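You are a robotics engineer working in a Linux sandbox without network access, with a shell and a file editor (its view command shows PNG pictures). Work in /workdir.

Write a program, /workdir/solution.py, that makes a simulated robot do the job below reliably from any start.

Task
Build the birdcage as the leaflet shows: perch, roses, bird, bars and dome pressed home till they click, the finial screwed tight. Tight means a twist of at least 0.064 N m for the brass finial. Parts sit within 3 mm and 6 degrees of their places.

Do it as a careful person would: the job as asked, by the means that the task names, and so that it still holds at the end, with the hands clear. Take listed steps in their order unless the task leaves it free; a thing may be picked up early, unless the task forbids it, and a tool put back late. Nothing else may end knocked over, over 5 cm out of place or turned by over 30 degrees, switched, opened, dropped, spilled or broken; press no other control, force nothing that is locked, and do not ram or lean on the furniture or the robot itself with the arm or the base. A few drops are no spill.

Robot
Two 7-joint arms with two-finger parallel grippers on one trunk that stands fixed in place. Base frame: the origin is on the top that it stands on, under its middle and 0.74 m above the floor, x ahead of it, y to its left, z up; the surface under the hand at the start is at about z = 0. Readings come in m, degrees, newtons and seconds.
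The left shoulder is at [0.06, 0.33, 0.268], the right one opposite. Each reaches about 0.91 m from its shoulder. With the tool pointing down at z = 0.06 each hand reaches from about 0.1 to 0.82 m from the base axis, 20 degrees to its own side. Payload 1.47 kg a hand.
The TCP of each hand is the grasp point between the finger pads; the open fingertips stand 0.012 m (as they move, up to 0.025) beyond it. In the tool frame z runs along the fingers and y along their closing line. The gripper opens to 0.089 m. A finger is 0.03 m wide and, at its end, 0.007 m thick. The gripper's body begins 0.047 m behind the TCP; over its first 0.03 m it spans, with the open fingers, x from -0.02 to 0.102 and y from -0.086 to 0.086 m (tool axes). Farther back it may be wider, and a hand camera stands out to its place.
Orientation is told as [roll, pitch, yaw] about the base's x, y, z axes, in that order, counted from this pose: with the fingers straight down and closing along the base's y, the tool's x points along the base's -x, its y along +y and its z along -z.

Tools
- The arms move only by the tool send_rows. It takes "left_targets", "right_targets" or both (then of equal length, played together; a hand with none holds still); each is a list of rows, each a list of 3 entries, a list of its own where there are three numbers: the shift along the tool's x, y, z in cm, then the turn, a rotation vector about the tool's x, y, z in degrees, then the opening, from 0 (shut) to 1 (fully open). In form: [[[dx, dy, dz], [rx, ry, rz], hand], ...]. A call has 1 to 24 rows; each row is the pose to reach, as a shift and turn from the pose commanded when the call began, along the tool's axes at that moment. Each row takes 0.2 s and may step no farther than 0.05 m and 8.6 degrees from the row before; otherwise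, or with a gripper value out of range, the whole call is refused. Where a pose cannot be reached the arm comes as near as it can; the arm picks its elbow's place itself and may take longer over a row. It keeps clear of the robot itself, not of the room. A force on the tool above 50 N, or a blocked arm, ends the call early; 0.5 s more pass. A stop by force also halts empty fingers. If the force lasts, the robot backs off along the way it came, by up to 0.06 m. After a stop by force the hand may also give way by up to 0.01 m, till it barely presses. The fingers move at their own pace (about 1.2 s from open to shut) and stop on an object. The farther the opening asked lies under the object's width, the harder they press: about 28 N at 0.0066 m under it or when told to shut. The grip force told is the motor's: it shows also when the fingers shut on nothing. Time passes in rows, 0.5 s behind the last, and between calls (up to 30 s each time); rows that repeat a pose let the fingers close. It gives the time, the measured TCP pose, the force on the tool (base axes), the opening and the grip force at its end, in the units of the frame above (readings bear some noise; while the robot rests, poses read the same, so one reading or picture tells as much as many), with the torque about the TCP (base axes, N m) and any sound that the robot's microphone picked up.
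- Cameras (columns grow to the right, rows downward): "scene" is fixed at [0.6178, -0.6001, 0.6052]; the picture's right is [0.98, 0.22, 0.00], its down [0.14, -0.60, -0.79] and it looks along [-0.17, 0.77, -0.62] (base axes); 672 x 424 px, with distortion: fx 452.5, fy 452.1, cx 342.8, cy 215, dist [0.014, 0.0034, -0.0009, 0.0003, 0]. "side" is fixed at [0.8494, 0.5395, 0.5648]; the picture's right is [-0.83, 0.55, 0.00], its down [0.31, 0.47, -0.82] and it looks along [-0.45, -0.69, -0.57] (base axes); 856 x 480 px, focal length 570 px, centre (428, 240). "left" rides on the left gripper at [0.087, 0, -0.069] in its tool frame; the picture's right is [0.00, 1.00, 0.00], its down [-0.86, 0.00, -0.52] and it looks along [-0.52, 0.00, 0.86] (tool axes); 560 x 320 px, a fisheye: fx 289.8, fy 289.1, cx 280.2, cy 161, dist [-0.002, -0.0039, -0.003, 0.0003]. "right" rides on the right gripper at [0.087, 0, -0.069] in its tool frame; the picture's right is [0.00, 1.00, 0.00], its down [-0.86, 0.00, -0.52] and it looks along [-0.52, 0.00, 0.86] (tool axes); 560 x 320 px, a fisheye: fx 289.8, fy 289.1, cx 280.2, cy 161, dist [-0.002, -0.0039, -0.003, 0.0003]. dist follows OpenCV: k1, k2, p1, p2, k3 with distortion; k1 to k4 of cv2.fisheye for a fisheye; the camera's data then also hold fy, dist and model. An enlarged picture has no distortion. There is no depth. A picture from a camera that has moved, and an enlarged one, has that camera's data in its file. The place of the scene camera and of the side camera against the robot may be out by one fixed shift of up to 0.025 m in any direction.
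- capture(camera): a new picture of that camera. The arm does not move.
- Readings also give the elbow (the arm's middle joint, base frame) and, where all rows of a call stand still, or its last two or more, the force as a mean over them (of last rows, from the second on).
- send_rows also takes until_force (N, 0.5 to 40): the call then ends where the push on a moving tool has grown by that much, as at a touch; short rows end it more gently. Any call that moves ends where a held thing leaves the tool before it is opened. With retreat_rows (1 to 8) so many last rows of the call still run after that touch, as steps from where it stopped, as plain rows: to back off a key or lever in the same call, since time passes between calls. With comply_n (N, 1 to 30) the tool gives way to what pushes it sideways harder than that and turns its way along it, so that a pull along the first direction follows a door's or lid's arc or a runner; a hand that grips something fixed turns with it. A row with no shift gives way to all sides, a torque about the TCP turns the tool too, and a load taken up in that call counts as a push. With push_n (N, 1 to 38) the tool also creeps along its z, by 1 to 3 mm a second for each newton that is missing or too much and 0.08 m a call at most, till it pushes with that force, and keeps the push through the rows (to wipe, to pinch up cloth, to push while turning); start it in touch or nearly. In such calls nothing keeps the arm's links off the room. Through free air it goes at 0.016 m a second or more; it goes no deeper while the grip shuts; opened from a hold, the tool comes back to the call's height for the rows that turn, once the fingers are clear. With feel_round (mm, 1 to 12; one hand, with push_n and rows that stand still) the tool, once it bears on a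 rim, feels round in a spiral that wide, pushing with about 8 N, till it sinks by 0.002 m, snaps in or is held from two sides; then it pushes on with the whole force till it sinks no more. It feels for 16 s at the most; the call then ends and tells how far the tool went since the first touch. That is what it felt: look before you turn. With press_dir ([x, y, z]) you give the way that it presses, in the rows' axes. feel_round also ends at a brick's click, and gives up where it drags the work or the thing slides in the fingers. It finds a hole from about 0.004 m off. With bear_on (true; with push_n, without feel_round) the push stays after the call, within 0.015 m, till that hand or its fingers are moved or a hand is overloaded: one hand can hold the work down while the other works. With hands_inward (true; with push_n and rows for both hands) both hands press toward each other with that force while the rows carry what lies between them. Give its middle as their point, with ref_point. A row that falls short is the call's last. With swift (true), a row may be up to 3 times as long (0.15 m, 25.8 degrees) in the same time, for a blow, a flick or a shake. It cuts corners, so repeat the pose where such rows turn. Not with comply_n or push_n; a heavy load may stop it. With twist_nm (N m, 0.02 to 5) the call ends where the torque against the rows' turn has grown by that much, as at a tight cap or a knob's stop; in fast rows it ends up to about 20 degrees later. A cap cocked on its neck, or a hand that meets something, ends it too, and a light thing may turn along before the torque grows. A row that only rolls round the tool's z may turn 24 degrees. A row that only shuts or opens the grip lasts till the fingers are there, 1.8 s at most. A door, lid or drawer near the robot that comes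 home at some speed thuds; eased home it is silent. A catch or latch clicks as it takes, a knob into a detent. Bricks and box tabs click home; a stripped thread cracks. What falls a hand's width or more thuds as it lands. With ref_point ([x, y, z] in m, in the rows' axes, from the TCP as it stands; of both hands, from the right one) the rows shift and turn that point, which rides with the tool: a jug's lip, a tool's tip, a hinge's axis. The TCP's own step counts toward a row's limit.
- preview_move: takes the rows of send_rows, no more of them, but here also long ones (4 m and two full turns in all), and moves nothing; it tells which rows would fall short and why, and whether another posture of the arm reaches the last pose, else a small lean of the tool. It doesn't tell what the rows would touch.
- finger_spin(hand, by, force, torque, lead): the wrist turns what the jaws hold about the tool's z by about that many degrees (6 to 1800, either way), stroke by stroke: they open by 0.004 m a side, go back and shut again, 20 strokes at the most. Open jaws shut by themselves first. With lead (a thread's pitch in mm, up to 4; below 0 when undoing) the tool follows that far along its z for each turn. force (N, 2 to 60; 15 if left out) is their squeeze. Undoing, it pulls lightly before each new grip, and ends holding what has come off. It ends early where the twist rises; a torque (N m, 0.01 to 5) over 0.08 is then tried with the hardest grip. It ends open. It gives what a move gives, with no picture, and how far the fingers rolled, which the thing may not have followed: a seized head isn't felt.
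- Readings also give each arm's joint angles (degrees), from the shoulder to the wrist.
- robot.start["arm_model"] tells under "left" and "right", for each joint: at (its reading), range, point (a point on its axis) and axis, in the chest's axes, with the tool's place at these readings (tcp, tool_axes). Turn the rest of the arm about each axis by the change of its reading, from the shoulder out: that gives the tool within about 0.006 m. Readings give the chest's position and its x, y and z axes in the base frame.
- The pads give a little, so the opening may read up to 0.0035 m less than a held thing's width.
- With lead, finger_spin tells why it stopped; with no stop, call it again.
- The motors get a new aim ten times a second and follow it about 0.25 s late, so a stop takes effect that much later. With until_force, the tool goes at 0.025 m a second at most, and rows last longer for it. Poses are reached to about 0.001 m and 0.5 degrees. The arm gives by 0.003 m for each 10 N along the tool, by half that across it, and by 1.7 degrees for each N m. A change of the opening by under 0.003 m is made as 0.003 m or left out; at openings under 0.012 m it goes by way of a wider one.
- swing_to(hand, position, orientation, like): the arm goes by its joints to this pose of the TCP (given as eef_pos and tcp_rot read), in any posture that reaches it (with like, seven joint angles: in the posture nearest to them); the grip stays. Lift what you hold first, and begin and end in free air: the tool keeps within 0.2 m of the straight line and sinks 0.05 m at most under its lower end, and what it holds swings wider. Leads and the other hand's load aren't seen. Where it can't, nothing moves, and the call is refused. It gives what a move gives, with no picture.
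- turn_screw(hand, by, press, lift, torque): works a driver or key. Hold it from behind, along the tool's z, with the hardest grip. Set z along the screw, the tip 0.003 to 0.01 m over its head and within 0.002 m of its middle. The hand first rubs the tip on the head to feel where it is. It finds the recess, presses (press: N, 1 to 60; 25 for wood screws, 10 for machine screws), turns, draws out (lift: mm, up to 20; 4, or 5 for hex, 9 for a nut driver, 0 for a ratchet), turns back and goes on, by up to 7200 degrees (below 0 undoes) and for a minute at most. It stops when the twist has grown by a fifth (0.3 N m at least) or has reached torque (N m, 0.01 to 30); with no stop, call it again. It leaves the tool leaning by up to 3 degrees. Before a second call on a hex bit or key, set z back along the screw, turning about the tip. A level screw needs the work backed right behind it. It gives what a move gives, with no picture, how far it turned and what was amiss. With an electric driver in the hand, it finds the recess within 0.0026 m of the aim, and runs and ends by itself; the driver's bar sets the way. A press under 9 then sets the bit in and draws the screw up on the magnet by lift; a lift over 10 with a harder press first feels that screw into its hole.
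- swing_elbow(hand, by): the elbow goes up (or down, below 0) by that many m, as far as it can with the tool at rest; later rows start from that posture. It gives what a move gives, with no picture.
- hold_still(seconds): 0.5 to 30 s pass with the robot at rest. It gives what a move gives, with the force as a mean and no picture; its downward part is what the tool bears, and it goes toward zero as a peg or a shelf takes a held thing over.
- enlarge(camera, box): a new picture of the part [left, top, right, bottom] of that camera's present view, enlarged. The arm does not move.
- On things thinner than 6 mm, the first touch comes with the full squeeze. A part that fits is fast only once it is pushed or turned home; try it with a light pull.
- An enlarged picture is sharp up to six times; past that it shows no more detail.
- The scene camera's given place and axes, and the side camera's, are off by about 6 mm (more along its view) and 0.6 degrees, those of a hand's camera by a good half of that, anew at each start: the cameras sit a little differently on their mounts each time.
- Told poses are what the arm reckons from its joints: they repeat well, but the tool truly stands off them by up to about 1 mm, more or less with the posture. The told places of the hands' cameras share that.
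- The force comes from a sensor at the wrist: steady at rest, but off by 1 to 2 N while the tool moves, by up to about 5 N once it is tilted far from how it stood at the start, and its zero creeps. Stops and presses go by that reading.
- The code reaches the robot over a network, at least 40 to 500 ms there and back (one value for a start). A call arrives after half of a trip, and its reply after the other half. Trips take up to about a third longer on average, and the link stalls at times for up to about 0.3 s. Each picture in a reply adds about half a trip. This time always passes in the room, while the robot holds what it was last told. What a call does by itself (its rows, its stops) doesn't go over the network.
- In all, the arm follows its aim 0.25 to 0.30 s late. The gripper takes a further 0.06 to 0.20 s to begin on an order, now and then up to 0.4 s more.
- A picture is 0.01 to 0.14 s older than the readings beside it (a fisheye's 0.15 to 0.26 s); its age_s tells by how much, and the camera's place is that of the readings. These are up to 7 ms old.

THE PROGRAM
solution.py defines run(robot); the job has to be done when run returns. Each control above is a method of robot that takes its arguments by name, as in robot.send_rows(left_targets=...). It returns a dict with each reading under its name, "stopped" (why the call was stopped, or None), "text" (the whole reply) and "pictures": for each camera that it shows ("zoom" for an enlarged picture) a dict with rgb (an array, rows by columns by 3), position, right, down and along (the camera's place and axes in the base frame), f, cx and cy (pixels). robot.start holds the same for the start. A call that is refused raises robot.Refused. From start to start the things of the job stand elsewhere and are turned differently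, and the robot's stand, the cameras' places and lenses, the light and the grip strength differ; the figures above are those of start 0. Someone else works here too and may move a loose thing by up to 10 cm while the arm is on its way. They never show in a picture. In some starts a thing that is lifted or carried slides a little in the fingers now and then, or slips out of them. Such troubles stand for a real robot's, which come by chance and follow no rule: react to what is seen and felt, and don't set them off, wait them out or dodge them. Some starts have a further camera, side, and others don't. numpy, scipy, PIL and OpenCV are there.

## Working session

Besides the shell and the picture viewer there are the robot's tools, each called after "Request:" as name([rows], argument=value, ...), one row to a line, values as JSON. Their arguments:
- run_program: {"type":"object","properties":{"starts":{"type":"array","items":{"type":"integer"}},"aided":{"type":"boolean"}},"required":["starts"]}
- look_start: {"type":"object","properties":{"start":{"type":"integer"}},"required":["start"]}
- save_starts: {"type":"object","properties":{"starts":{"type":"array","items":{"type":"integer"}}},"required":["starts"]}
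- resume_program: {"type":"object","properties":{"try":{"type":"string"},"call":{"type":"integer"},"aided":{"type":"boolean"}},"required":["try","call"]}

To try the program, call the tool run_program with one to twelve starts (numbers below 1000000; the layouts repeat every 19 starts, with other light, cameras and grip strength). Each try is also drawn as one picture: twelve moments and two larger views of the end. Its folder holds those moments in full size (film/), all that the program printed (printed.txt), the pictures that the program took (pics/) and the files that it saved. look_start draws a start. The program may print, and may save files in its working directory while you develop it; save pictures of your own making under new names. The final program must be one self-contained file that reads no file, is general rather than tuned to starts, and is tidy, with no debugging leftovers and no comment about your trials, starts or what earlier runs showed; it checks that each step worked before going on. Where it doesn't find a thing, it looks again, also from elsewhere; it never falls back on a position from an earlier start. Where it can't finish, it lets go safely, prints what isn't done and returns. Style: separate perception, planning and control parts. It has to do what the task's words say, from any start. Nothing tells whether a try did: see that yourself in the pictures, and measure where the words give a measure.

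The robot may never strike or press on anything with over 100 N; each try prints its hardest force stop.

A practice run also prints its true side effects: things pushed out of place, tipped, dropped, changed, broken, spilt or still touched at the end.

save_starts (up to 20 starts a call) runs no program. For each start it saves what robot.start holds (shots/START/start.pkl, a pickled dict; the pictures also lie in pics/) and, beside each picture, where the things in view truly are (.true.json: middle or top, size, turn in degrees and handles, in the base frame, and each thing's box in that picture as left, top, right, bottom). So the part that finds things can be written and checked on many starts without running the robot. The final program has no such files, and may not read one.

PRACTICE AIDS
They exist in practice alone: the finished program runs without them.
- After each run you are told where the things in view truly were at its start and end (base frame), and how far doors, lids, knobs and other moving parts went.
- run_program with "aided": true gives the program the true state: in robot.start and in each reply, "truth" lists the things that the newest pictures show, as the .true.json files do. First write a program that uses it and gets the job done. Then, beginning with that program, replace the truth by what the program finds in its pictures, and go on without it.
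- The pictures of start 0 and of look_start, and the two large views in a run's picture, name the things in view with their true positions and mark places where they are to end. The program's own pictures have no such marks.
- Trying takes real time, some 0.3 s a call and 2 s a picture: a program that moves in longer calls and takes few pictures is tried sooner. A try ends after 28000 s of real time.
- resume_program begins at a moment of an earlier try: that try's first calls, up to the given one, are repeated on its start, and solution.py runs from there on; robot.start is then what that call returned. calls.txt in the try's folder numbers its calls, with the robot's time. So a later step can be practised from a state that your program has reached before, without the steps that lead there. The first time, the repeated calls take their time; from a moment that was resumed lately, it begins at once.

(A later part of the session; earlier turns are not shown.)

```bash
cd /workdir; cat src/d_finding.py
```

```text
# ======================================================================================================
# Perception, part 2: finding the things on the table
# ======================================================================================================

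CELL = 2 * MM
TABLE = np.array([[0.18, -0.62], [0.66, 0.62]])      # the corners of the area that is searched
BUD, PETALS, CALYX = np.outer((8.5, 3, -1), Z) * MM  # the middles of a rose's parts
SEEN, SURE = 0.17, 0.35                              # scores from which on a thing is taken to be there


def area_round(point, radius):
    return np.array([point[:2] - radius, point[:2] + radius])


def cells_of(area):
    return np.stack(np.meshgrid(*(np.arange(low, high, CELL) for low, high in area.T), indexing='ij'), axis=-1)


def ground_map(views, colour, cells, height):
    """For each cell at this height, the share of the views that show this colour there; steep views count most."""
    points = np.insert(cells.reshape(-1, 2), 2, height, axis=1)
    coloured, seen = 0, 1e-9
    for view in views:
        pixels, rays = view.project(points), view.camera[:3, 3] - points
        weight = view.shows(pixels) * (rays[:, 2] ** 2 / (rays ** 2).sum(1)) ** 4
        coloured, seen = coloured + weight * looked_up(view.picture.coloured(colour), pixels), seen + weight
    return (coloured / seen).reshape(cells.shape[:2]).astype(np.float32)


def largest_patch(views, colour, area, height):
    """The places in the largest patch of this colour, with its gaps closed and its thin parts left out."""
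    cells = cells_of(area)
    mask = (ground_map(views, colour, cells, height) > 0.5).astype(np.uint8)
    for operation in (cv2.MORPH_CLOSE, cv2.MORPH_OPEN):
        mask = cv2.morphologyEx(mask, operation, np.ones((7, 7)))
    count, labels, sizes, _ = cv2.connectedComponentsWithStats(mask)
    return cells[labels == (1 + np.argmax(sizes[1:, cv2.CC_STAT_AREA]) if count > 1 else -1)]


def resting(kind, up, lift):
    """A pose in which the kind rests on a surface at height 0, with its middle over the origin."""
    rotation = axes(up, X + Z / 100).T
    middle, lowest = rotation @ kind.shape.middle, (kind.shape.cloud @ rotation[2]).min()
    return pose(rotation, (-middle[0], -middle[1], lift * MM - lowest))


@functools.lru_cache(maxsize=None)
def attitudes(kind):
    return [pose(turn(Z, angle)) @ resting(kind, up, lift) for up, lift in kind.rests
            for angle in np.arange(0, (kind.period or 1) if abs(up[2]) == 1 else 360, 7.5)]


def footprint(shape, place):
    """A filter for ground maps that gives 1 where the shape's plan is filled and all round it is empty."""
    half = int(shape.radius / CELL) + 5
    plan = np.zeros((2 * half + 1, 2 * half + 1), np.uint8)
    for solid in shape.solids:
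        hull = cv2.convexHull((carry(place, solid)[:, 1::-1] / CELL + half).astype(np.float32))
        cv2.fillConvexPoly(plan, np.round(hull * 16).astype(np.int32), 1, shift=4)
    margin = cv2.dilate(plan, np.ones((7, 7))) - cv2.dilate(plan, np.ones((3, 3)))
    return (plan / plan.sum() - 0.6 * margin / margin.sum()).astype(np.float32)


def colour_share(kind, place, views):
    """How much of what the views show of the kind's silhouette has the kind's colour."""
    masks = [view.silhouette(kind.shape.solids, place) > view.hidden for view in views]
    return (sum(view.picture.coloured(kind.colour)[mask].sum() for view, mask in zip(views, masks))
            / max(sum(mask.sum() for mask in masks), 1))


def edge_share(shape, place, view, reach):
    _, pixels, normals = joined(outline(shape, place, view))
    size = view.pixel_size(carry(place, shape.middle))
    return best_shift(view, pixels, normals, reach, size)[1] if len(pixels) >= 10 else 0.0


def telling(kind):
    """The shape by which a kind is known. A bar's shaft is like any stripe, so only an eighth of it counts."""
    return kind.shape if kind is not bar else BAR.partly(
        lambda points: (np.hypot(*points.T[:2]) > 3.15 * MM) | (np.abs(points[:, 2] - 49 * MM) > 58 * MM)
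        | (np.arange(len(points)) % 8 == 0))


def slidings(place):
    """The poses of a bar on the same line as this one, either way round."""
    return [place @ pose(turn(X, flip), BAR.middle + shift * MM * Z) @ pose(position=-BAR.middle)
            for flip in (0, 180) for shift in range(-42, 43, 6)]


def leeway_of(kind, place):
    """How far a resting thing may be off a guess; one that stands upright hardly leans."""
    height, tilt = (0.3, 0.2) if kind in (plinth, stand) else (1, 0.5 if place[2, 2] > 0.999 else 5)
    return spread((5, 5, height), (tilt, tilt, 6))


def sharpest(views, points):
    """For each place of a camera, the view that shows these points best."""
    best = {}
    for view in sorted(views, key=lambda view: -view.pixel_size(points[0])):
        share, place = view.picture.contains(view.project(points)).mean(), tuple(np.round(view.camera[:3, 3], 2))
        if share > (0.9 if place in best else 0.4):
            best[place] = view
    return list(best.values())


def distinct(things):
    """The things that fit well enough, best first, and without those that share their room with a better one."""
    def same(thing, other):
        apart = np.linalg.norm(thing.middle - other.middle)
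        return apart < 0.015 or (apart < 2 * thing.kind.shape.radius
                                 and np.mean(cKDTree(other.cloud).query(thing.cloud)[0] < 2 * MM) > 0.3)

    kept = []
    for thing in sorted(things, key=lambda thing: -thing.score):
        if thing.score > SEEN and not any(same(thing, other) for other in kept):
            kept.append(thing)
    return kept


def fit_held(load, views):
    """Fits a thing in the fingers to views from all round it: first as a whole, then by the peg that has to enter."""
    shape, peg = load.kind.shape, -load.kind.peg / 2 * Z
    foot = shape.partly(lambda points: points[:, 2] < 0.5 * MM)
    first = fit(foot if load.kind is rose else shape, load.place, views, spread(3, 5), 8 * MM, camera_leeway=spread(1, 0.1))
    if load.kind is finial:
        return first
    views = [replace(view, camera=view.camera @ first.camera_error) for view in views]
    return fit(foot, first.place, views, spread(1, 0.3), 1.5 * MM, carry(first.place, peg), spread(0.3, 0.01))


def rose_marks(view, point):
    """A rose near a point shows its bud or its calyx: which, at what pixel, and the hull round its petals; or None."""
    size, (column, row) = view.pixel_size(point), view.project(point)[0]
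    rows, columns = np.ogrid[:len(view.hidden), :len(view.hidden[0])]
    near = (view.hidden == 0) & (np.hypot(columns - column, rows - row) < 0.03 / size)
    mauve, green = (view.picture.coloured(colour) & near for colour in rose.colour.split())
    lightness, red, yellow = np.moveaxis(view.picture.smooth, 2, 0)

    def peak(image):
        return np.unravel_index(np.argmax(cv2.GaussianBlur(np.float32(image), (0, 0), 3 * MM / size)), image.shape)

    def patch(mask, pixel):
        labels = cv2.connectedComponents(np.uint8(cv2.GaussianBlur(np.float32(mask), (0, 0), 1.2 * MM / size) > 0.08))[1]
        return mask & (labels == labels[pixel]) & (np.hypot(columns - pixel[1], rows - pixel[0]) < 0.022 / size)

    def hull(mask):
        return np.float32(cv2.convexHull(cv2.findNonZero(np.uint8(mask))))

    mark, pixel = BUD, peak((red - yellow) / (lightness + 10) * mauve)
    petals = patch(mauve, pixel)
    flower = patch(mauve | green, peak(green))
    if min((flower & mauve).sum(), (flower & green).sum() / 2) * size ** 2 > 60 * MM ** 2:
        within = cv2.fillConvexPoly(np.zeros_like(view.hidden), np.int32(hull(flower & mauve)), 1) > 0
        if (green & within).sum() > 0.25 * (mauve & within).sum():
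            mark, pixel, petals = CALYX, peak(green & within), flower
    in_sight = view.shows(np.vstack([(column, row), pixel[::-1] + circle(6 * MM / size, 0, 12)[:, :2]])).all()
    if petals.sum() * size ** 2 < 60 * MM ** 2 or not in_sight:
        return None
    return mark, np.array(pixel[::-1]), hull(petals)


def centre_of(hull):
    moments = cv2.moments(hull)
    return np.array([moments['m10'], moments['m01']]) / max(moments['m00'], 1)


def overlap(hull, other):
    """The area that two hulls share, over that which they cover together."""
    shared = cv2.intersectConvexConvex(hull, other)[0]
    return shared / (cv2.contourArea(hull) + cv2.contourArea(other) - shared)


def fit_rose(guesses, views):
    """A rose's ragged edge tells little; it is placed, from the best of these guesses, by its marks and its hull."""
    middle = carry(guesses[0], ROSE.middle)
    sightings = [(view, *marks) for view in views for marks in [rose_marks(view, middle)] if marks]
    sightings = [sighting for sighting in sightings if sighting[0].pixel_size(middle) < MM] or sightings

    def fitted(guess):
        slopes, misses, overlaps = [np.diag([0.02, 0.02, 0.5])], [ORIGIN], []
        for view, mark, marked, hull in sightings:
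            facing = (view.camera[:3, 3] - middle) @ guess[:3, :3] @ (mark - PETALS) > 0
            petals = cv2.convexHull(np.float32(view.project(carry(guess, ROSE.solids[-1]))))
            overlaps.append(facing * overlap(hull, np.float32(petals + centre_of(hull) - centre_of(petals))))
            whole = min(1.1 * cv2.contourArea(hull) / cv2.contourArea(petals), 1) ** 6
            for point, pixel, weight in zip(carry(guess, (mark, PETALS)), (marked, centre_of(hull)), (1, whole)):
                slopes.append(weight * axes(view.ray(pixel), X + Y)[:, :2].T)
                misses.append(slopes[-1] @ (view.camera[:3, 3] - point))
        shift, (squares,) = np.linalg.lstsq(np.vstack(slopes), np.concatenate(misses))[:2]
        likeness = np.exp(-squares / len(sightings) / (3 * MM) ** 2) * np.mean(overlaps) ** 2
        return Thing(rose, shifted(guess, shift), likeness)

    return max(map(fitted, guesses), key=lambda thing: thing.score) if sightings else Thing(rose, guesses[0])


class Scene:
    """What is known of the table: the board, the leaflet, the loose things and what is built so far."""

    def __init__(self):
        self.table = TABLE                    # the corners of the part of that area that is table
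        self.board = pose(), np.zeros(2)      # its pose, and half its size
        self.leaflet = (0, 0), 0, 0           # the line of its foot (x by y), and its least and greatest y
        self.known = False                    # whether the things are still thought to be where they were seen
        self.loose = []
        self.plinth = None
        self.built = []                       # the fitted things, with their places told in the plinth's frame

    def cage(self):
        if self.plinth is None:
            return []
        return [self.plinth] + [Thing(thing.kind, self.plinth.place @ thing.place) for thing in self.built]

    def things(self, *besides):
        """All the things but these things and those of these kinds."""
        return [thing for thing in self.cage() + self.loose if thing not in besides and thing.kind not in besides]

    def of_kind(self, kind):
        return [thing for thing in self.loose if thing.kind is kind]

    def beyond_board(self, spots):
        """How far outside the board's edge these places (x, y) lie."""
        place, half = self.board
        return (np.abs((spots - place[:2, 3]) @ place[:2, :2]) - half).max(-1)

    def surface(self, spots):
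        return BOARD_HEIGHT * (self.beyond_board(spots) < 0)

    def on_plinth(self, spots):
        return np.linalg.norm(spots - self.plinth.place[:2, 3], axis=-1) < 0.06

    def support(self, spots):
        """The height of what things rest on at these places (x, y)."""
        return np.maximum(self.surface(spots), PLINTH_TOP * self.on_plinth(spots) if self.plinth else 0)

    def rests_at(self, kind, spot):
        return [shifted(place, (*spot, self.support(spot))) for place in attitudes(kind)]

    def unsunk(self, kind, place):
        """This pose, raised if the kind would reach below the surface there."""
        cloud = carry(place, kind.shape.cloud)
        return shifted(place, max(np.max(BOARD_HEIGHT * (self.beyond_board(cloud[:, :2]) < -6 * MM) - cloud[:, 2]), 0) * Z)

    def settled(self, place):
        """The pose in which a bar that lies about so comes to rest, across an edge if there is one."""
        middle, level = carry(place, BAR.middle), unit(place[:3, 2] * (1, 1, 0))
        tilted = [pose(axes(level + slope * Z, Z), middle) @ pose(position=-BAR.middle) for slope in np.linspace(-0.4, 0.4, 41)]
        rises = [np.max(self.support(cloud[:, :2]) - cloud[:, 2]) for cloud in (carry(place, BAR.cloud) for place in tilted)]
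        return shifted(tilted[np.argmin(rises)], min(rises) * Z)

    def behind_leaflet(self, spots, margin=0.0):
        """How far behind the leaflet's foot these places (x, y) lie; 0 before it and beside it."""
        foot, low, high = self.leaflet
        x, y = np.moveaxis(spots, -1, 0)
        return np.maximum(np.polyval(foot, y) - x, 0) * (y > low - margin) * (y < high + margin)

    def screened(self, view, point, others):
        """The view, with what stands between the camera and this point hidden, and all roses round about."""
        towards = point - view.camera[:3, 3]
        for thing in others:
            if np.linalg.norm(np.cross(thing.middle - point, unit(towards))) < thing.kind.shape.radius + 0.07:
                depth = np.inf if thing.kind is rose else np.linalg.norm(towards) - 6 * MM
                view = view.behind(thing.kind.shape.solids, thing.place, 0.5 * MM, depth)
        return view

    def read_fixtures(self, views):
        mint, pink = largest_patch(views, 'mint', TABLE, 0), largest_patch(views, 'pink', TABLE, BOARD_HEIGHT)
        if len(mint):
            self.table = np.percentile(mint, (0.3, 99.7), axis=0)
        if len(pink):
            centre, size, angle = cv2.minAreaRect(pink.astype(np.float32))
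            self.board = pose(turn(Z, angle), (*centre, 0)), np.array(size) / 2 + 7 * MM
        white = largest_patch(views, 'white', np.array([[TABLE[0, 0], -0.45], [0.32, 0.45]]), 0)
        if len(white):
            x, y = np.array([(white[white[:, 1] == y, 0].max() + CELL / 2, y) for y in np.unique(white[:, 1])]).T
            foot = theilslopes(x, y, method='joint')[:2]
            self.leaflet = foot, *np.percentile(y[np.abs(np.polyval(foot, y) - x) < 0.01], (0, 100))

    def misleading(self, colour, cells):
        """Where the floor, the leaflet or the board's rim may have this colour."""
        wrong = self.behind_leaflet(cells, 0.05) > 0.012
        if colour in ('wood', 'brass', 'white'):
            wrong |= np.any((cells < self.table[0] + 0.01) | (cells > self.table[1] - 0.01), axis=-1)
        if colour == 'white':
            wrong |= (self.behind_leaflet(cells - (0.005, 0)) > 0) | (np.abs(self.beyond_board(cells) + 0.005) < 0.0055)
        return wrong

    def candidates(self, kind, views, area, most):
        """Groups of poses: one group for each of the spots where the colours best suit the kind."""
        places, cells = attitudes(kind), cells_of(area)
        height = self.surface(cells).ravel() + 6 * MM if kind is bar else PLINTH_TOP if kind.colour == 'mint' else 20 * MM
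        share = ground_map(views, kind.colour, cells, height) * ~self.misleading(kind.colour, cells)
        suits = np.zeros((len(places), *share.shape), np.float16)
        for suit, place in zip(suits, places):
            suit[:] = cv2.filter2D(share, -1, footprint(kind.shape, place), borderType=cv2.BORDER_CONSTANT)
        best, apart = suits.max(0), int(0.9 * kind.shape.radius / CELL) + 2
        for _ in range(most):
            peak = np.array(np.unravel_index(np.argmax(best), best.shape))
            if best[tuple(peak)] < 0.25:
                return
            low, high = np.maximum(peak - 4, 0), peak + 5
            near = suits[:, low[0]:high[0], low[1]:high[1]]
            group = []
            for index in np.argsort(-near.max((1, 2)))[:48]:
                spot = area[0] + CELL * (low + np.unravel_index(np.argmax(near[index]), near.shape[1:]))
                group.append(shifted(places[index], (*spot, self.surface(spot) if kind is plinth else self.support(spot))))
            yield group
            low = np.maximum(peak - apart, 0)
            best[low[0]:peak[0] + apart, low[1]:peak[1] + apart] = 0

    def best_fit(self, kind, places, views, others):
        """The thing of this kind, fitted from the likeliest of these poses, that the views bear out best."""
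        middle, shape = carry(places[0], kind.shape.middle), telling(kind)
        views = [self.screened(view, middle, others) for view in sharpest(views, carry(places[0], kind.shape.cloud))]
        views.sort(key=lambda view: view.pixel_size(middle) * (1 if view.shows(view.project(middle))[0] else 3))
        views = views[:1 if kind is plinth else 3]
        if not views:
            return Thing(kind, places[0])
        if kind is rose:
            return fit_rose(self.rests_at(rose, middle[:2]), views)

        def likeliest(places, reach):
            return sorted(places, key=lambda place: -sum(edge_share(shape, place, view, reach) for view in views[:2]))

        def fitted(places, reach):
            result = max((fit(shape, place, views, leeway_of(kind, place), reach) for place in places), key=lambda fit: fit.score)
            return Thing(kind, result.place, result.score)

        places = likeliest(places, 8 * MM) if len(places) > 3 else places
        best = fitted(places[:3] + [place for place in places[3:] if place[2, 2] > 0.99][:1], 8 * MM)
        if kind is bar and abs(best.place[2, 2]) < 0.9:
            slid = likeliest(slidings(best.place), 3 * MM)[:2]
            best = fitted([best.place, *slid, self.settled(slid[0])], 8 * MM)
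        best = max(best, fitted([best.place], 2 * MM), key=lambda thing: thing.score)
        coloured = colour_share(kind, best.place, views) * (1 - self.misleading(kind.colour, best.cloud[:, :2]).mean())
        return Thing(kind, self.unsunk(kind, best.place), best.score * coloured)

    def find(self, kind, views, area, wanted, others, guesses=(), enough=SURE):
        """Up to so many things of this kind that the views show in the area, besides the other things."""
        found = distinct([self.best_fit(kind, [guess], views, others) for guess in guesses])
        sure = [thing for thing in found if thing.score > enough]
        if len(sure) < wanted:
            free = views
            for thing in others + sure:
                if thing.kind.colour == kind.colour:
                    free = [view.behind(thing.kind.shape.solids, thing.place) for view in free]
            groups = self.candidates(kind, free, area, wanted - len(sure) + 2)
            found = distinct(found + [self.best_fit(kind, group, views, others + sure) for group in groups])
        return found[:wanted]

    def read_things(self, views, missing, due):
        """Finds the stands and so many loose parts of each kind anew; the part that is due may have fallen into its seat."""
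        stands = self.find(stand, views, TABLE, stand.count, self.cage()) + [
            thing for thing in self.of_kind(stand) if thing.score > SURE]
        stands = [thing for thing in distinct(stands) if not self.on_plinth(thing.middle[:2])]
        seats = [pose(position=thing.place[:3, 3]) for thing in stands]
        earlier, self.loose = self.loose + [Thing(due.kind, shifted(self.plinth.place @ due.place, 2 * MM * Z))], []
        for kind in (ring, dome, bird, rose, finial, perch, bar):
            guesses = [thing.place for thing in earlier if thing.kind is kind] + (seats if kind in (perch, bar) else [])
            if missing[kind]:
                self.loose += self.find(kind, views, TABLE, missing[kind], self.things(), guesses)
        lying = [thing.cloud for thing in self.of_kind(perch) + self.of_kind(finial) if abs(thing.place[2, 2]) < 0.9]
        self.loose += [thing for thing in stands
                       if all(np.linalg.norm((cloud - thing.middle)[:, :2], axis=1).min() > 4 * MM for cloud in lying)]

    def cage_turned(self, place, views, step):
        """The plinth's pose, turned about its axis to where the free holes and the coloured parts show best."""
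        seats = [thing.place[:3, 3] / MM for thing in self.built]
        free = [hole for hole in PLINTH_HOLES if not any(np.allclose(hole[0], seat) for seat in seats)]
        holes = [Shape(PLINTH_BODY, [hole], True) for hole in free]

        def likeness(turned):
            return (sum(edge_share(hole, turned, view, 1.5 * MM) for hole in holes for view in views) / len(views)
                    + sum(3 * colour_share(thing.kind, turned @ thing.place, views)
                          for thing in self.built if thing.kind in (rose, bird)))

        return max((place @ pose(turn(Z, angle)) for angle in range(0, 360, step)), key=likeness)

    def read_plinth(self, views):
        """Finds the plinth by its rim and its turn by what is on it, and tells whether it is there."""
        found = self.best_fit(plinth, [self.plinth.place], views, self.cage()[1:]) if self.plinth else None
        if found is None or found.score < SURE:
            found = next(iter(self.find(plinth, views, TABLE, 1, [])), None)
        if found is None or found.score < 0.25:
            return False
        view = min(sharpest(views, found.cloud), key=lambda view: view.pixel_size(found.middle))
        start = pose(axes(Z, (self.plinth or found).place[:3, 0]), (*found.place[:2, 3], PLINTH_TOP))
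        place = fit(PLINTH, start, [view], spread((5, 5, 0.01), 0.01), 8 * MM).place
        self.plinth = Thing(plinth, self.cage_turned(place, [view], 3), found.score)
        return True

    def find_again(self, thing, view):
        """Looks for a loose thing round its place in a close view, and tells whether it is there."""
        found = self.find(thing.kind, [view], area_round(thing.middle, 0.03), 1, self.things(thing), [thing.place], 0.6)
        if found:
            thing.place, thing.score = found[0].place, found[0].score
        return bool(found)

    def refit(self, thing, views):
        """Sets a loose thing's place by close views, and tells whether the last of them bears that out."""
        views = [self.screened(view, thing.middle, self.things(thing)) for view in views]
        if thing.kind is rose:
            found = fit_rose(self.rests_at(rose, thing.middle[:2]), views[-3:])
            there = found.score > SURE and rose_marks(views[-1], thing.middle) is not None
            thing.place = found.place if there else thing.place
            return there
        shape = thing.kind.shape
        place = fit(telling(thing.kind), thing.place, views[-3:], leeway_of(thing.kind, thing.place), 5 * MM).place
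        result = fit(shape, place, views[-1:], spread((1, 1, 0.1), 0.1), 2 * MM)
        if result.score > 0.3:
            thing.place = self.unsunk(thing.kind, result.place)
        return result.score > 0.3

    def refit_cage(self, views, host):
        """Sets the plinth's place by close views of a host, and tells whether they bear that out."""
        place = self.plinth.place
        top = carry(place, host.cloud)[:, 2].max()
        for thing in self.things():
            if np.linalg.norm(thing.middle - self.plinth.middle) < 0.2 and thing.cloud[:, 2].max() > top + 3 * MM:
                views = [view.behind(thing.kind.shape.solids, thing.place) for view in views]
        result = fit(host, place, views, spread((4, 4, 1), (0.2, 0.2, 4)), 8 * MM)
        note('sight', result.score, twist_to(place, result.place) / spread(1, 1), views=views, shape=host, place=result.place)
        if result.score > 0.5:
            self.plinth.place = result.place
        return result.score > 0.5
```

```bash
cd /workdir; cat src/f_control.py; cat src/b_shapes.py
```

```text
# ======================================================================================================
# Control: moving, feeling and looking with one hand
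# ======================================================================================================

NOMINAL_EYE = pose(axes((-0.517, 0, 0.856), Y), (0.087, 0, -0.068))


class Mishap(Exception):
    """A step didn't work out."""


class Loss(Mishap):
    """A part has left the fingers."""


class BadGrip(Mishap):
    """A part is of no use the way it sits in the fingers."""


class Link:
    """The robot, its latest readings and what it has heard."""

    def __init__(self, robot):
        self.robot, self.readings, self.clicked = robot, robot.start, False

    def call(self, name, **arguments):
        try:
            reply = getattr(self.robot, name)(**arguments)
        except self.robot.Refused as refusal:
            raise Mishap(f'{name} was refused: {refusal}') from refusal
        if 'left_eef_pos' in reply:
            self.readings = reply
        self.clicked |= any(line.startswith('heard') and ('snap' in line or 'click' in line)
                            for line in reply['text'].splitlines())
        return reply


class Hand:
    def __init__(self, link, name):
        self.link, self.name = link, name
        start = link.robot.start
        chest = pose(np.array(start['chest axes']).T, start['chest position'])
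        self.arm = Arm(start['arm_model'][name], chest, 1 if name == 'left' else -1)
        self.aim = self.pose          # the pose last commanded, which the rows count from
        self.asked = self.opening     # the opening last commanded
        self.eye = NOMINAL_EYE        # the camera's pose in the tool's frame
        self.calibrated = False
        self.lens = self.cast = None
        self.load = None              # the thing in the fingers, with its place told in the tool's frame
        self.held_by = None           # the grasp that holds it
        self.idle_force, self.idle_torque = np.zeros(3), 0.0

    def reading(self, name):
        return self.link.readings[f'{self.name}_{name}']

    @property
    def pose(self):
        turned = Rotation.from_euler('xyz', self.reading('tcp_rot'), degrees=True).as_matrix()
        return pose(turned @ FINGERS_DOWN, self.reading('eef_pos'))

    @property
    def joints(self):
        return np.radians(self.reading('joint angles'))

    @property
    def opening(self):
        return round(max(self.reading('grip_width'), 0), 3)

    @property
    def push(self):
        """The force on the tool beyond that in free air."""
        return self.reading('ft_force') - self.idle_force

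    def holds(self):
        return self.reading('grip_width') > self.asked + 1.2 * MM

    def check_load(self):
        if self.load and not self.holds():
            lost, self.load = self.load, None
            raise Loss(f'the {lost.kind.name} slipped out of the fingers')

    def send(self, poses, **options):
        rows = []
        for target in poses:
            twist = twist_to(np.eye(4), inverse(self.aim) @ target)
            rows.append([(100 * twist[:3]).tolist(), np.degrees(twist[3:]).tolist(), min(float(self.asked / FULL_OPENING), 1)])
        return self.link.call('send_rows', **{f'{self.name}_targets': rows}, **options)

    def move(self, target, step=0.025, rest=0, **stop):
        """Goes straight to a pose. With a stop (until_force or twist_nm) it tells whether that ended the move."""
        twist = twist_to(self.aim, target)
        if np.abs(twist).max() < 1e-6 and not rest:
            return False
        count = int(max(np.linalg.norm(twist[:3]) / step, np.degrees(np.linalg.norm(twist[3:])) / 6)) + 1
        poses = [between(self.aim, target, (index + 1) / count) for index in range(count)] + [target] * rest
        for first in range(0, len(poses), 24):
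            rows = poses[first:first + 24]
            stopped = self.send(rows, **stop)['stopped']
            if stopped:
                way = rows[-1][:3, 3] - self.aim[:3, 3]
                share = (self.pose[:3, 3] - self.aim[:3, 3]) @ way / (way @ way + 1e-12)
                self.aim = between(self.aim, rows[-1], share) if 'until_force' in stop else self.pose
                self.check_load()
                if not stop:
                    raise Mishap(f'the {self.name} hand was stopped: {stopped}')
                return True
            self.aim = rows[-1]
        self.check_load()
        return False

    def shift(self, shift, **options):
        return self.move(shifted(self.aim, shift), **options)

    def swing(self, tool, joints):
        """Goes to a pose by the joints, and tells whether the robot took the order."""
        if np.abs(twist_to(self.aim, tool)).max() < 1e-6:
            return True
        angles = Rotation.from_matrix(tool[:3, :3] @ FINGERS_DOWN).as_euler('xyz', degrees=True)
        try:
            stopped = self.link.call('swing_to', hand=self.name, position=tool[:3, 3].tolist(),
                                     orientation=angles.tolist(), like=np.degrees(joints).tolist())['stopped']
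        except Mishap as refusal:
            note('refused', refusal)
            return False
        self.aim = self.pose if stopped else tool
        self.check_load()
        if stopped:
            raise Mishap(f'the {self.name} arm was stopped: {stopped}')
        return True

    def tare(self):
        self.idle_force, self.idle_torque = np.array(self.reading('ft_force')), self.reading('ft_torque')[2]

    def grip(self, opening):
        """Sets the opening, and waits for fingers that have not yet got there or met something."""
        self.asked = float(np.clip(opening, 0, FULL_OPENING))
        self.send([self.aim])
        if self.opening < self.asked - 2 * MM or self.holds() and self.reading('gripper_force') < 2:
            note('grip waits', self.asked, self.reading('grip_width'), self.reading('gripper_force'))
            self.link.call('hold_still', seconds=0.7)

    def grip_lightly(self, first):
        """Closes to an opening and then, in steps that the gripper can make, till it presses with some 10 N."""
        asked = first
        while asked > first - 14 * MM:
            self.grip(asked)
            note('grasp', asked, self.reading('grip_width'), self.reading('gripper_force'), self.push)
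            if self.reading('gripper_force') > 6.5:
                break
            asked = min(asked - 3.05 * MM, self.reading('grip_width') - 4.6 * MM)

    def grasp(self, kind, grasp, tool):
        """Makes a grasp that was planned with the tool at this pose; a light one on a rose's paper petals."""
        opening = self.asked
        if kind is rose and grasp.width > 6 * MM:
            self.grip_lightly(grasp.width + (2 if grasp.rough else -2) * MM)
        else:
            self.grip(0)
            note('grasp', 0, self.reading('grip_width'), self.reading('gripper_force'), self.push)
        if not self.holds() or not grasp.rough and abs(self.opening - grasp.width) > max(3.5 * MM, 0.18 * grasp.width):
            self.grip(opening)
            raise Mishap(f'the fingers did not close on the {kind.name}')
        planned = inverse(self.pose) @ tool
        centred = shifted(planned, -carry(planned, fingertips(grasp.width) * Z)[1] * Y)
        self.load, self.held_by = Thing(kind, centred @ inverse(grasp.tool)), grasp

    def let_go(self, slack):
        self.load = None
        self.grip(self.opening + 2 * slack)

    def leave(self, slack, distance=STAND_OFF):
        """Lets go and backs off along the fingers."""
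        self.let_go(slack)
        self.move(backed(self.aim, distance), step=0.01)

    def press(self, most_force, lowest):
        """Pushes straight down, step by step, till a click, a force or a height."""
        line = self.pose
        inward = unit((self.arm.shoulder - line[:3, 3]) * (1, 1, 0))
        for _ in range(45):
            if self.link.clicked or self.push[2] > most_force or self.pose[2, 3] < lowest:
                break
            # Under load the arm yields away from its shoulder; each step makes up for that.
            step = 0.6 * twist_to(self.pose, line)
            step[:3] += 0.15 * MM * self.push + 0.5 * MM * inward * (self.push[2] > 2)
            step[2] = -MM
            self.move(twisted(self.aim, step, self.aim[:3, 3]), rest=1)
            note('press', self.push, twist_to(line, self.pose) * np.r_[[1000] * 3, [57.3] * 3])
        self.relax()

    def relax(self):
        self.move(self.pose, step=2 * MM)

    def roll(self, angle, axis, **stop):
        """Turns the tool clockwise, seen from above, about an upright axis. Tells whether a stop ended that."""
        count = int(abs(angle) / 100) + 1
        return any(self.move(twisted(self.aim, np.r_[ORIGIN, -np.radians(angle / count) * Z], axis), **stop) for _ in range(count))

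    def tighten(self, axis, torque):
        """Turns in small steps, and tells whether two of them running met this torque."""
        met = 0
        for _ in range(30):
            self.roll(2.5, axis)
            met = met + 1 if self.reading('ft_torque')[2] - self.idle_torque > torque else 0
            note('tighten', str(self.reading('ft_torque')), self.push, self.pose[:3, 3])
            if met == 2:
                break
        return met == 2

    def view(self, reply):
        data = next(iter(reply['pictures'].values()))
        if self.cast is None:
            self.cast = board_hue(data['rgb'], USUAL_BOARD_HUE)
        picture = Picture(data, board_hue(data['rgb'], self.cast))
        view = View(picture, self.pose @ self.eye, np.zeros(picture.size[::-1], np.uint8))
        return view.behind(gripper_solids(self.opening)[:8], self.pose, (0.5 if self.calibrated else 6) * MM)

    def look(self):
        """The whole picture of this hand's camera, taken once the arms are at rest."""
        self.link.call('hold_still', seconds=0.5)
        view = self.view(self.link.call('capture', camera=self.name))
        self.lens = view.picture
        return view

    def enlarge(self, centre, half):
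        half = np.clip(half, self.lens.size[0] / 12, self.lens.size[1] / 2 - 1)
        centre = np.clip(centre, half, self.lens.size - half)
        return self.view(self.link.call('enlarge', camera=self.name, box=np.r_[centre - half, centre + half].tolist()))

    def look_at(self, point, size):
        """An enlarged picture of what lies round a point, taken once the arms are at rest."""
        self.link.call('hold_still', seconds=0.5)
        local = carry(inverse(self.pose @ self.eye), point)
        return self.enlarge(self.lens.project(local[None])[0], self.lens.focal[0] * size / 2 / np.linalg.norm(local))


# ======================================================================================================
# Shapes: unions of convex solids, each given by points on its surface. A part's origin is the middle of
# the face with which it bears on its seat, and its z axis points up when it is fitted.
# ======================================================================================================

class Shape:
    """solids make the outline; each of the rings is a centre and the radii of level circles that show there."""

    def __init__(self, solids, rings=(), known_by_rings=False):
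        self.solids = [np.asarray(solid) * MM for solid in solids]
        self.rings = [(np.array(centre) * MM, np.array(radii) * MM) for centre, *radii in rings]
        self.known_by_rings = known_by_rings
        points = np.vstack(self.solids)
        self.middle = (points.min(0) + points.max(0)) / 2
        self.radius = np.linalg.norm(points - self.middle, axis=1).max()
        self.cloud = thinned(points, 2 * MM)
        self.outlined = lambda points: True

    def partly(self, outlined):
        """This shape, outlined only at the points that pass a test."""
        part = copy.copy(self)
        part.outlined = outlined
        return part


def thinned(points, spacing):
    return points[np.unique(np.round(points / spacing), axis=0, return_index=True)[1]]


def circle(radius, height, count=48):
    angles = np.linspace(0, 2 * np.pi, count, endpoint=False)
    return np.column_stack([radius * np.cos(angles), radius * np.sin(angles), np.full(count, height)])


def lathe(*profile, count=48):
    """A convex solid of revolution through these (height, radius) pairs."""
    heights, radii = np.array(profile, float).T
    levels = np.union1d(heights, np.arange(heights[0], heights[-1], 4))
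    return np.vstack([circle(np.interp(z, heights, radii), z, count) for z in levels])


def ellipsoid(centre, radii, pitch=0, count=500):
    heights = np.linspace(-1, 1, count)
    angles = np.arange(count) * np.pi * (3 - np.sqrt(5))
    widths = np.sqrt(1 - heights ** 2)
    ball = np.column_stack([widths * np.cos(angles), widths * np.sin(angles), heights])
    return (ball * radii) @ turn(Y, pitch).T + centre


def rod(start, end, radius, end_radius=None):
    along = np.subtract(end, start)
    profile = (0, radius), (np.linalg.norm(along), radius if end_radius is None else end_radius)
    return carry(pose(axes(along, Y), start), lathe(*profile, count=16))


def block(low, high, spacing):
    """Points on the faces of a box."""
    ticks = [np.linspace(a, b, int(abs(b - a) / spacing) + 2) for a, b in zip(low, high)]
    points = np.stack(np.meshgrid(*ticks), axis=-1).reshape(-1, 3)
    return points[np.any((points == low) | (points == high), axis=1)]


def annulus(inner, outer, bottom, top, pieces=24):
    edges = [circle(radius, z, 4 * pieces) for radius in (inner, outer) for z in (bottom, top)]
    return [np.vstack([np.roll(edge, -4 * piece, 0)[:5] for edge in edges]) for piece in range(pieces)]


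def spun(points, angles):
    return [np.asarray(points) @ turn(Z, angle).T for angle in angles]


# The plinth's x axis points to the side on which the roses stand.
BAR_ANGLES = 22.5 + 45 * np.arange(8)
BAR_HOLES = spun([52, 0, 0], BAR_ANGLES)
ROSE_HOLES = [np.array([19.9, side * 21, 0]) for side in (-1, 1)]

PLINTH_BODY = [np.vstack([lathe((-17, 63), (-4, 63), (0, 60.5), count=96)] + [circle(r, 0) for r in range(5, 60, 5)])]
PLINTH_HOLES = ([(ORIGIN, 4.15, 5.55)] + [(hole, 2.2, 3.65) for hole in ROSE_HOLES]
                + [(hole, 3.1, 4.55) for hole in BAR_HOLES])
PLINTH = Shape(PLINTH_BODY)
PERCH = Shape([lathe((-10, 2.9), (-8.9, 3.95), (0, 3.95)), lathe((0, 9), (2.8, 9), (6.5, 5)),
               lathe((6.5, 5), (16.4, 6.75), (29.5, 5)), lathe((29.5, 5), (33.5, 7), (40, 7), (41, 6.1))])
ROSE = Shape([lathe((-9, 1.1), (-7.9, 1.9), (0, 1.9)), lathe((0, 4.8), (1, 5)),
              lathe((1.5, 14), (3, 15.3), (8, 13), (13, 5))])
BIRD = Shape([lathe((-9, 1.1), (-7.9, 1.9), (0, 1.9)), lathe((0, 5), (3, 5)),
              ellipsoid((0, 0, 12.2), (17.4, 10.8, 11)), ellipsoid((-12.3, 0, 24.2), (7.45, 7.45, 7.45)),
              rod((-18, 0, 24.2), (-24.7, 0, 24.2), 2, 0.2), ellipsoid((20, 0, 20), (11.9, 5.9, 2.2), -32)]
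             + [ellipsoid((3.4, side * 8.3, 14.5), (11.5, 3, 5.2), -14) for side in (-1, 1)])
BAR = Shape([lathe((-10, 2), (-9, 2.95), (0, 2.95)), lathe((0, 5), (3.7, 5), (6.5, 3.2)), lathe((6.5, 3), (88, 3)),
             lathe((88, 3), (93, 6), (99.3, 6), (100, 5.3)), lathe((100, 2.95), (107, 2.95), (110, 1.5))])
RING = Shape(annulus(43, 61, 0, 9), [((0, 0, 9), 43.3), ((0, 0, 9), 60.5)]
             + [(hole + (0, 0, 9), 3.4) for hole in BAR_HOLES], True)
RIB = [(45 * np.cos(angle), 0, 3.3 + 45 * np.sin(angle)) for angle in np.radians(np.linspace(0, 78, 7))]
DOME = Shape(annulus(40, 42.8, -7, 0) + annulus(40, 48, 0, 3.2)
             + [piece for ends in zip(RIB, RIB[1:]) for piece in spun(rod(*ends, 1.6), BAR_ANGLES)]
             + [lathe((45, 11), (61, 11), (62, 10)), lathe((62, 3), (70, 3), (71, 2.2))],
             [((0, 0, 3.2), 40), ((0, 0, 62), 10), ((0, 0, 71), 2.2)])
FINIAL = Shape([lathe((0, 9.3), (3, 12), (12, 12), (22, 3)), lathe((22, 3), (27, 1))])
STAND = Shape([lathe((-14, 9), (0, 6.5))], [(ORIGIN, 6.5)])


@dataclass(frozen=True, eq=False)
class Kind:
    name: str
    shape: Shape
    colour: str
    count: int
    period: int          # the turn about its z axis after which it looks the same; 0 for a round thing
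    rests: tuple         # the ways it may rest: (what is up in its own frame, mm above the surface)
    peg: float = 0.0     # how far it reaches into its seat
    entry: float = 4.5 * MM      # the depth from which on it is surely in the seat and not on its rim
    force: float = 30.0          # the most newtons with which it is pressed home

    def alike(self, place, step=15):
        """All the poses that can't be told from this one."""
        if not self.period:
            place = pose(axes(place[:3, 2], Z + X / 20), place[:3, 3])
        return [place @ pose(turn(Z, angle)) for angle in range(0, 360, self.period or step)]


plinth = Kind('plinth', PLINTH, 'mint', 1, 0, ((Z, 0),))
ring = Kind('ring', RING, 'mint', 1, 45, ((Z, 8), (Z, 0)), 10 * MM, force=8)
dome = Kind('dome', DOME, 'white', 1, 45, ((Z, 0),), 7 * MM, 3.2 * MM)
bird = Kind('bird', BIRD, 'blue', 1, 360,
            ((Z, 5), *(((-0.07, side * 0.94, tilt), 0) for side in (-1, 1) for tilt in (-0.35, 0.35))), 9 * MM)
rose = Kind('rose', ROSE, 'mauve green', 2, 0, ((Z, 0), (Z, 5), ((0.65, 0, 0.76), 0), (-Z, 0)), 9 * MM, 3.5 * MM, 14)
finial = Kind('finial', FINIAL, 'brass', 1, 0, ((Z, 0), (X, 0), ((0.79, 0, -0.61), 0)), 9 * MM, 2 * MM)
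perch = Kind('perch', PERCH, 'wood', 1, 0, (((1, 0, -0.055), 0),), 10 * MM)
bar = Kind('bar', BAR, 'white', 8, 0, ((X, 0),), 10 * MM)
stand = Kind('stand', STAND, 'wood', 24, 0, ((Z, 0),))

# What each part is fitted to, in the plinth's frame.
HOLES = Shape(PLINTH_BODY, PLINTH_HOLES, True)
HOSTS = {perch: HOLES, rose: HOLES, bird: HOLES, bar: HOLES,
         ring: Shape([solid / MM + hole for hole in BAR_HOLES for solid in BAR.solids[2:]]),
         dome: Shape(annulus(43, 61, 100, 109), [(hole + (0, 0, 109), 3.4) for hole in BAR_HOLES], True),
         finial: Shape([solid / MM + (0, 0, 109) for solid in DOME.solids], [((0, 0, 171), 10), ((0, 0, 180), 2.2)])}

BOARD_HEIGHT, PLINTH_TOP = 11 * MM, 28 * MM
LEAFLET_HEIGHT, LEAFLET_SLOPE = 0.27, 1.45
FULL_OPENING = 0.0888


@dataclass(eq=False)
class Thing:
    kind: Kind
    place: np.ndarray
    score: float = 0.0

    @property
    def middle(self):
        return carry(self.place, self.kind.shape.middle)

    @property
    def cloud(self):
        return carry(self.place, self.kind.shape.cloud)


def fingertips(opening):
    """How far the fingertips stand beyond the tool's centre point; the fingers swing on 55 mm links."""
    return np.sqrt(0.055 ** 2 - (opening / 2 - 0.0089) ** 2) - 0.03


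@functools.lru_cache(maxsize=None)
def gripper_boxes(opening):
    """The lowest and highest corners of boxes, in the tool's frame, that together hold the gripper."""
    tip, pad = fingertips(opening) / MM, opening / 2 / MM
    knuckle, knuckle_height = (np.interp(opening, (0, 0.03, FULL_OPENING), at) for at in ((55, 69, 89), (-25, -34, -54)))
    side = [((-16, pad, tip - 42), (16, pad + 6.5, tip)), ((-10, pad, tip - 50), (10, pad + 13.5, tip - 9)),
            ((-16, pad, -80), (16, pad + 30, tip - 42)), ((-17, pad, -95), (17, knuckle, knuckle_height))]
    other_side = [((low[0], -high[1], low[2]), (high[0], -low[1], high[2])) for low, high in side]
    body = [((-24, -54, -80), (32, 54, -45)), ((-41, -54, -190), (41, 54, -80)), ((-59, -19, -123), (-30, 19, -79)),
            ((30, -16, -130), (80, 16, -85)), ((74, -16, -105), (112, 16, -64))]
    return np.array(side + other_side + body) * MM


@functools.lru_cache(maxsize=None)
def gripper_solids(opening):
    return [block(low, high, 6 * MM) for low, high in gripper_boxes(opening)]
```

```bash
cd /workdir; cat B; echo; cat dev/e3.py; ./B 031_start87 | cut -c1-170 | head -150
```

```text
#!/bin/bash
# B run from to: brief log
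W=${W:-120} ./L $1 ${2:-0} ${3:-99999} | grep -v ' press \| step \|calibrate\|ready\|snap\|pressed True\|tighten\|stroke\|thud\|on purpose' | awk '{$2="";$3="";print}' | tr -s ' '

# random drops for testing the recovery
DROP = dict(perch=0.5, rose=0.6, bird=0.6, bar=0.0, ring=0.0, dome=0.0, finial=0.0)
def experiment(b):
    rng = np.random.default_rng(int(abs(_D['start']['left_eef_pos'][0]) * 1e6 + abs(_D['start']['right_eef_pos'][1]) * 1e7) + _D['calls'])
    plan, swing = {}, Hand.swing
    def dropping(hand, tool, joints):
        if not hand.load or np.abs(twist_to(hand.aim, tool)).max() < 1e-6:
            return swing(hand, tool, joints)
        step, name = len(b.scene.built), hand.load.kind.name
        if step not in plan:
            plan[step] = int(rng.integers(0, 2 if name in ('ring', 'dome') else 5)) if rng.random() < DROP[name] else -1
        plan[step] -= 1
        if plan[step] != -1:
            return swing(hand, tool, joints)
        way = tool[:3, 3] - hand.aim[:3, 3]
        share = rng.uniform(0.3, 1)
        room = b.plan.room_for(hand)
        if np.linalg.norm(way) > 0.05 and all(b.plan.gap_at(hand, shifted(hand.aim, way * s), room) > 0.01 for s in np.linspace(0, share, 12)):
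            count = int(np.linalg.norm(way) * share / 0.02) + 1
            rows = [[(100 * (way * share * (i + 1) / count) @ hand.aim[:3, :3]).tolist(), [0, 0, 0],
                     float((hand.asked if i < count - 2 else hand.opening + 0.012) / FULL_OPENING)] for i in range(count)]
            hand.link.call('send_rows', **{f'{hand.name}_targets': rows})
            hand.aim = hand.pose
        else:
            swing(hand, tool, joints)
        note('DROP', name, carry(hand.pose, hand.load.middle), hand.pose[:3, 2])
        hand.leave(6 * MM, 0)
        raise Loss(f'the {name} was dropped on purpose')
    Hand.swing = dropping
    b.build()
55 survey [003]
60 inspect perch True 0.7778 [ 0.2637 -0.0978 0.0112] [ 0.0057 0.9844 -0.1758] [004]
60 pick right 38 False [ 0.2709 -0.1128 0.0367] [-0.2994 -0.4147 -0.8593] 0.023
64 inspect perch True 0.7778 [ 0.2633 -0.0978 0.0112] [ 0.0061 0.9844 -0.1757] [005]
67 reach touched 4.237 [ 0.6 -0.7 0.2]
67 PRINT The right hand met something on its way in.
73 inspect perch True 0.7508 [ 0.2635 -0.0977 0.0115] [ 0.0119 0.982 -0.1886] [006]
73 pick right 39 False [ 0.2706 -0.1124 0.0372] [-0.3023 -0.4239 -0.8538] 0.023
78 inspect perch True 0.7508 [ 0.2629 -0.0985 0.0118] [ 0.0202 0.9788 -0.2036] [007]
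82 grasp 0 0.0159 28 [ 0.5 -1.7 1.9]
83 send_rows stopped in row 3 (right hand): the held thing left the tool; the commanded pose is now the measur
83 PRINT The perch slipped out of the fingers.
118 survey [008]
123 inspect perch True 0.7818 [ 0.2612 -0.0979 0.01 ] [ 0.0029 0.9935 -0.1137] [009]
123 pick right True False [ 0.2672 -0.0982 0.0288] [-0. -0. -1.] 0.063
128 inspect perch True 0.7818 [ 0.2605 -0.0973 0.0089] [ 0.0108 0.997 -0.0771] [010]
132 grasp 0 0.0516 27.5 [-0.1 -1.2 3.3]
145 inspect perch True 0.736 [0.459 0.0892 0.0202] [ 0.9959 0.0085 -0.0901] [011]
145 pick left 4 False [0.4407 0.0891 0.0409] [-0.0901 -0.0003 -0.9959] 0.03
149 inspect perch True 0.736 [0.4596 0.0892 0.0198] [ 0.9971 0.0089 -0.0761] [012]
153 grasp 0 0.0171 27.5 [ 0.1 -0.2 0.4]
161 handover 0.8552712 [-0.53 0.03 1.55 -0.17 0.95 0.45] [013]
165 grasp 0 0.0132 27 [-0.3 -0.1 0.7]
177 DROP perch [0.47 0.071 0.1081] [-0.0044 0.4212 -0.9069]
211 survey [014]
216 inspect perch True 0.6949 [0.482 0.088 0.0194] [ 0.33 0.9429 -0.0452] [015]
216 pick left 5 False [0.4765 0.0695 0.0393] [-0.0594 -0.0271 -0.9979] 0.03
220 inspect perch True 0.6949 [0.4819 0.0876 0.0198] [ 0.3192 0.9448 -0.0736] [016]
224 grasp 0 0.0171 28.1 [0.3 0.1 1.1]
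232 handover 0.6427949 [ 0.8452 0.0289 -0.5477 0.1102 0.7039 -0.1719] [017]
236 grasp 0 0.0132 27.7 [-0.1 0.1 0.8]
250 gauge perch 0.6760504 [ 1.76 -0.01 -2. -0.2 0.65 0.03] [ 0.0112 -0.048 0.0275 0.0002 0. 0. ] [018]
257 sight 0.9880329 [ 0.58 -1.49 -0.29 0.12 0.04 0.37] [019]
259 peck [0. 0. 0.] 7.091 [-0.2 -0.1 0. ] [ 0.09 -0.1 2.92]
279 inspect rose True 0.8144 [0.5502 0.0544 0.027 ] [0. 0. 1.] [020]
282 inspect rose True 0.8144 [0.5526 0.056 0.0217] [0. 0. 1.] [021]
282 pick left 1 True [0.5526 0.056 0.0433] [ 0. 0. -1.] 0.0437
286 inspect rose True 0.8144 [0.5525 0.0559 0.022 ] [0. 0. 1.] [022]
290 grasp 0.0297 0.03 0 [-0.4 -0.4 0. ]
291 grasp 0.0254 0.0291 12 [-0.3 -0.3 0.2]
303 gauge rose 0.98340344 [-0.2522 -0.292 0.0118 -0.388 0.8522 -0.0691] [ 0.0007 -0.0002 0.0245 0. 0. 0. ] [02
308 DROP rose [ 0.4007 -0.0215 0.1085] [-0.0045 0.0158 -0.9999]
341 survey [024]
345 inspect rose True 0.8553 [ 0.3924 -0.0185 0.0375] [-0.0848 0.6444 0.76 ] [025]
348 inspect rose True 0.8553 [ 0.3921 -0.0185 0.0378] [-0.0848 0.6444 0.76 ] [026]
348 pick right 14 True [ 0.3918 -0.0106 0.0608] [ 0.0848 -0.6444 -0.76 ] 0.0437
353 inspect rose True 0.8553 [ 0.3923 -0.0185 0.0378] [-0.0848 0.6444 0.76 ] [027]
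357 grasp 0.0297 0.0333 8.1 [-0.7 -0.2 -0.5]
361 refused swing_to was refused: it found no way there; nothing moved
363 refused swing_to was refused: it found no way there; nothing moved
377 gauge rose 0.94181246 [-0.37 -0.33 0.16 -1.54 -3.59 0.25] [0.0148 0.0002 0.0202 0. 0.0001 0. ] [028]
385 sight 0.98535526 [ 0.9821 -0.061 -0.1546 0.008 0.085 0.1924] [029]
387 peck [0. 0. 0.] 6.905 [-0.1 -0.1 0.1] [ 0.12 -0.02 2.08]
398 pressed False [-0.12 -0.05 1.69]
409 tamped True [-0.2438 -0.3199 0.8131]
416 inspect rose True 0.7821 [0.3869 0.095 0.027 ] [0. 0. 1.] [030]
420 inspect rose True 0.7821 [0.3858 0.0972 0.0221] [0. 0. 1.] [031]
420 pick left 6 True [0.3948 0.0972 0.0436] [ 0. 0. -1.] 0.0437
426 inspect rose True 0.7821 [0.3856 0.0972 0.0225] [0. 0. 1.] [032]
430 grasp 0.0297 0.0324 5.9 [-0.5 -0.3 0.4]
431 grasp 0.02665 0.0321 14.6 [-0.5 -0.2 0.3]
443 gauge rose 0.9819877 [-0.3563 0.384 0.5544 0.1293 0.3372 -0.1458] [ 0.0037 -0.0003 0.0235 0. 0. 0. ] [033
445 DROP rose [ 0.4448 -0.0559 0.0992] [-0.003 -0.4234 -0.9059]
478 survey [034]
482 inspect rose True 0.8134 [ 0.4268 -0.0673 0.0205] [-0.6444 0.0848 0.76 ] [035]
485 inspect rose True 0.8134 [ 0.4267 -0.0674 0.0206] [-0.6444 0.0848 0.76 ] [036]
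485 pick right True False [ 0.4312 -0.0724 0.0374] [ 0. -0. -1.] 0.04
489 inspect rose True 0.8134 [ 0.4266 -0.0673 0.0207] [-0.65 0. 0.76] [037]
493 grasp 0.03 0.0324 6.3 [0.2 0.1 0. ]
494 grasp 0.02695 0.0321 14.4 [0.1 0. 0.1]
506 inspect rose True 0.8004 [0.4596 0.0931 0.0205] [-0.6005 -0.2487 0.76 ] [038]
509 inspect rose True 0.8004 [0.4595 0.0931 0.0207] [-0.6005 -0.2487 0.76 ] [039]
509 pick left True False [0.4612 0.0942 0.0374] [ 0. 0. -1.] 0.042
513 inspect rose True 0.8004 [0.4595 0.0931 0.0206] [-0.6005 -0.2487 0.76 ] [040]
517 grasp 0.032 0.0321 0.1 [-0.3 0.3 0.6]
518 grasp 0.0275 0.0309 8.2 [-0.2 0.2 0.6]
528 inspect rose True 0.7802 [0.4601 0.0899 0.0205] [-0.5629 -0.325 0.76 ] [041]
531 inspect rose True 0.7802 [0.4599 0.0899 0.0208] [-0.5629 -0.325 0.76 ] [042]
531 pick left 12 True [0.452 0.085 0.0425] [ 0.5629 0.325 -0.76 ] 0.0437
536 inspect rose True 0.7802 [0.4599 0.0898 0.0209] [-0.5629 -0.325 0.76 ] [043]
540 grip waits 0.0297 0.0309 1.7
541 grasp 0.0297 0.0309 1.8 [-1.1 -2.3 -1.2]
542 grasp 0.0263 0.0303 10.4 [-1.1 -2.5 -1.2]
556 gauge rose 0.97681767 [-0.08 -0.37 0.67 2.98 -3.27 -0.58] [ 0.002 -0. 0.0209 0. 0. 0. ] [044]
564 sight 0.98213404 [ 0.5501 -0.3292 -0.0715 0.0105 0.0578 -0.3977] [045]
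566 peck [0. 0. 0.] 6.828 [0.4 0. 0.2] [0.14 0.06 2.19]
577 pressed False [0.17 0.14 1.27]
589 tamped True [-0.0347 -0.0426 0.313 ]
594 inspect bird True 0.6504 [0.5406 0.1888 0.0236] [ 0.9338 -0.01 -0.3576] [046]
594 pick left 12 False [0.5202 0.1877 0.0504] [-0.3573 -0.0731 -0.9311] 0.0158
598 inspect bird True 0.6504 [0.5414 0.1894 0.0235] [ 0.9408 -0.0077 -0.3388] [047]
602 grasp 0 0.0039 25.2 [0.1 0.9 0.8]
610 handover 0.8773864 [ 0.21 -0.05 2.3 -0.19 -0.52 0.03] [048]
614 grasp 0 0.0207 28.4 [-0.3 -0.2 0.3]
623 DROP bird [0.4696 0.0728 0.1045] [-0.0047 0.4228 -0.9062]
657 survey [049]
662 inspect bird True 0.4712 [0.4741 0.1185 0.0237] [-0.957 0.0237 -0.289 ] [050]
662 pick left 95 False [0.4953 0.1124 0.0517] [ 0.2896 0.1303 -0.9482] 0.0158
666 inspect bird True 0.4712 [0.4745 0.1183 0.0236] [-0.9544 0.0225 -0.2977] [051]
668 reach touched 8.671 [-0.4 -1.4 -0.8]
668 PRINT The left hand met something on its way in.
701 survey [052]
706 inspect bird True 0.6745 [0.4745 0.1185 0.0235] [-0.9313 0.0223 -0.3636] [053]
706 pick left 23 False [0.4946 0.1119 0.0502] [ 0.3614 0.1819 -0.9145] 0.0158
711 inspect bird True 0.6745 [0.4744 0.1185 0.0235] [-0.9376 0.0177 -0.3473] [054]
713 reach touched 9.813 [-0.7 -1.5 -1.4]
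713 PRINT The left hand met something on its way in.
720 inspect bird True 0.4461 [0.475 0.1183 0.0237] [-0.9569 0.0183 -0.2899] [055]
720 pick left 97 False [0.4969 0.123 0.0505] [ 0.2609 -0.3846 -0.8855] 0.0158
725 inspect bird True 0.4461 [0.4749 0.1184 0.0238] [-0.9578 0.0201 -0.2869] [056]
729 grasp 0 0.0039 25.7 [-0.1 0.3 0.3]
737 handover 0.80676514 [-0.44 -0.11 1.67 3.42 3.82 -0.52] [057]
741 grasp 0 0.0207 27.9 [-0.2 0.8 1.5]
755 gauge bird 0.9270933 [ 0.85 -0.12 -0.43 0.66 1.49 -0.4 ] [ 0.0054 -0.0094 0.029 0.0001 0. -0.0001] [058]
762 sight 0.9889592 [-0.4053 -0.0263 0.0876 0.109 -0.0341 0.2404] [059]
764 peck [0. 0. 0.] 6.52 [-0.2 -0.1 0.1] [-0.55 -0.52 2.49]
781 PRINT built 4 time 1209 cpu 183
```

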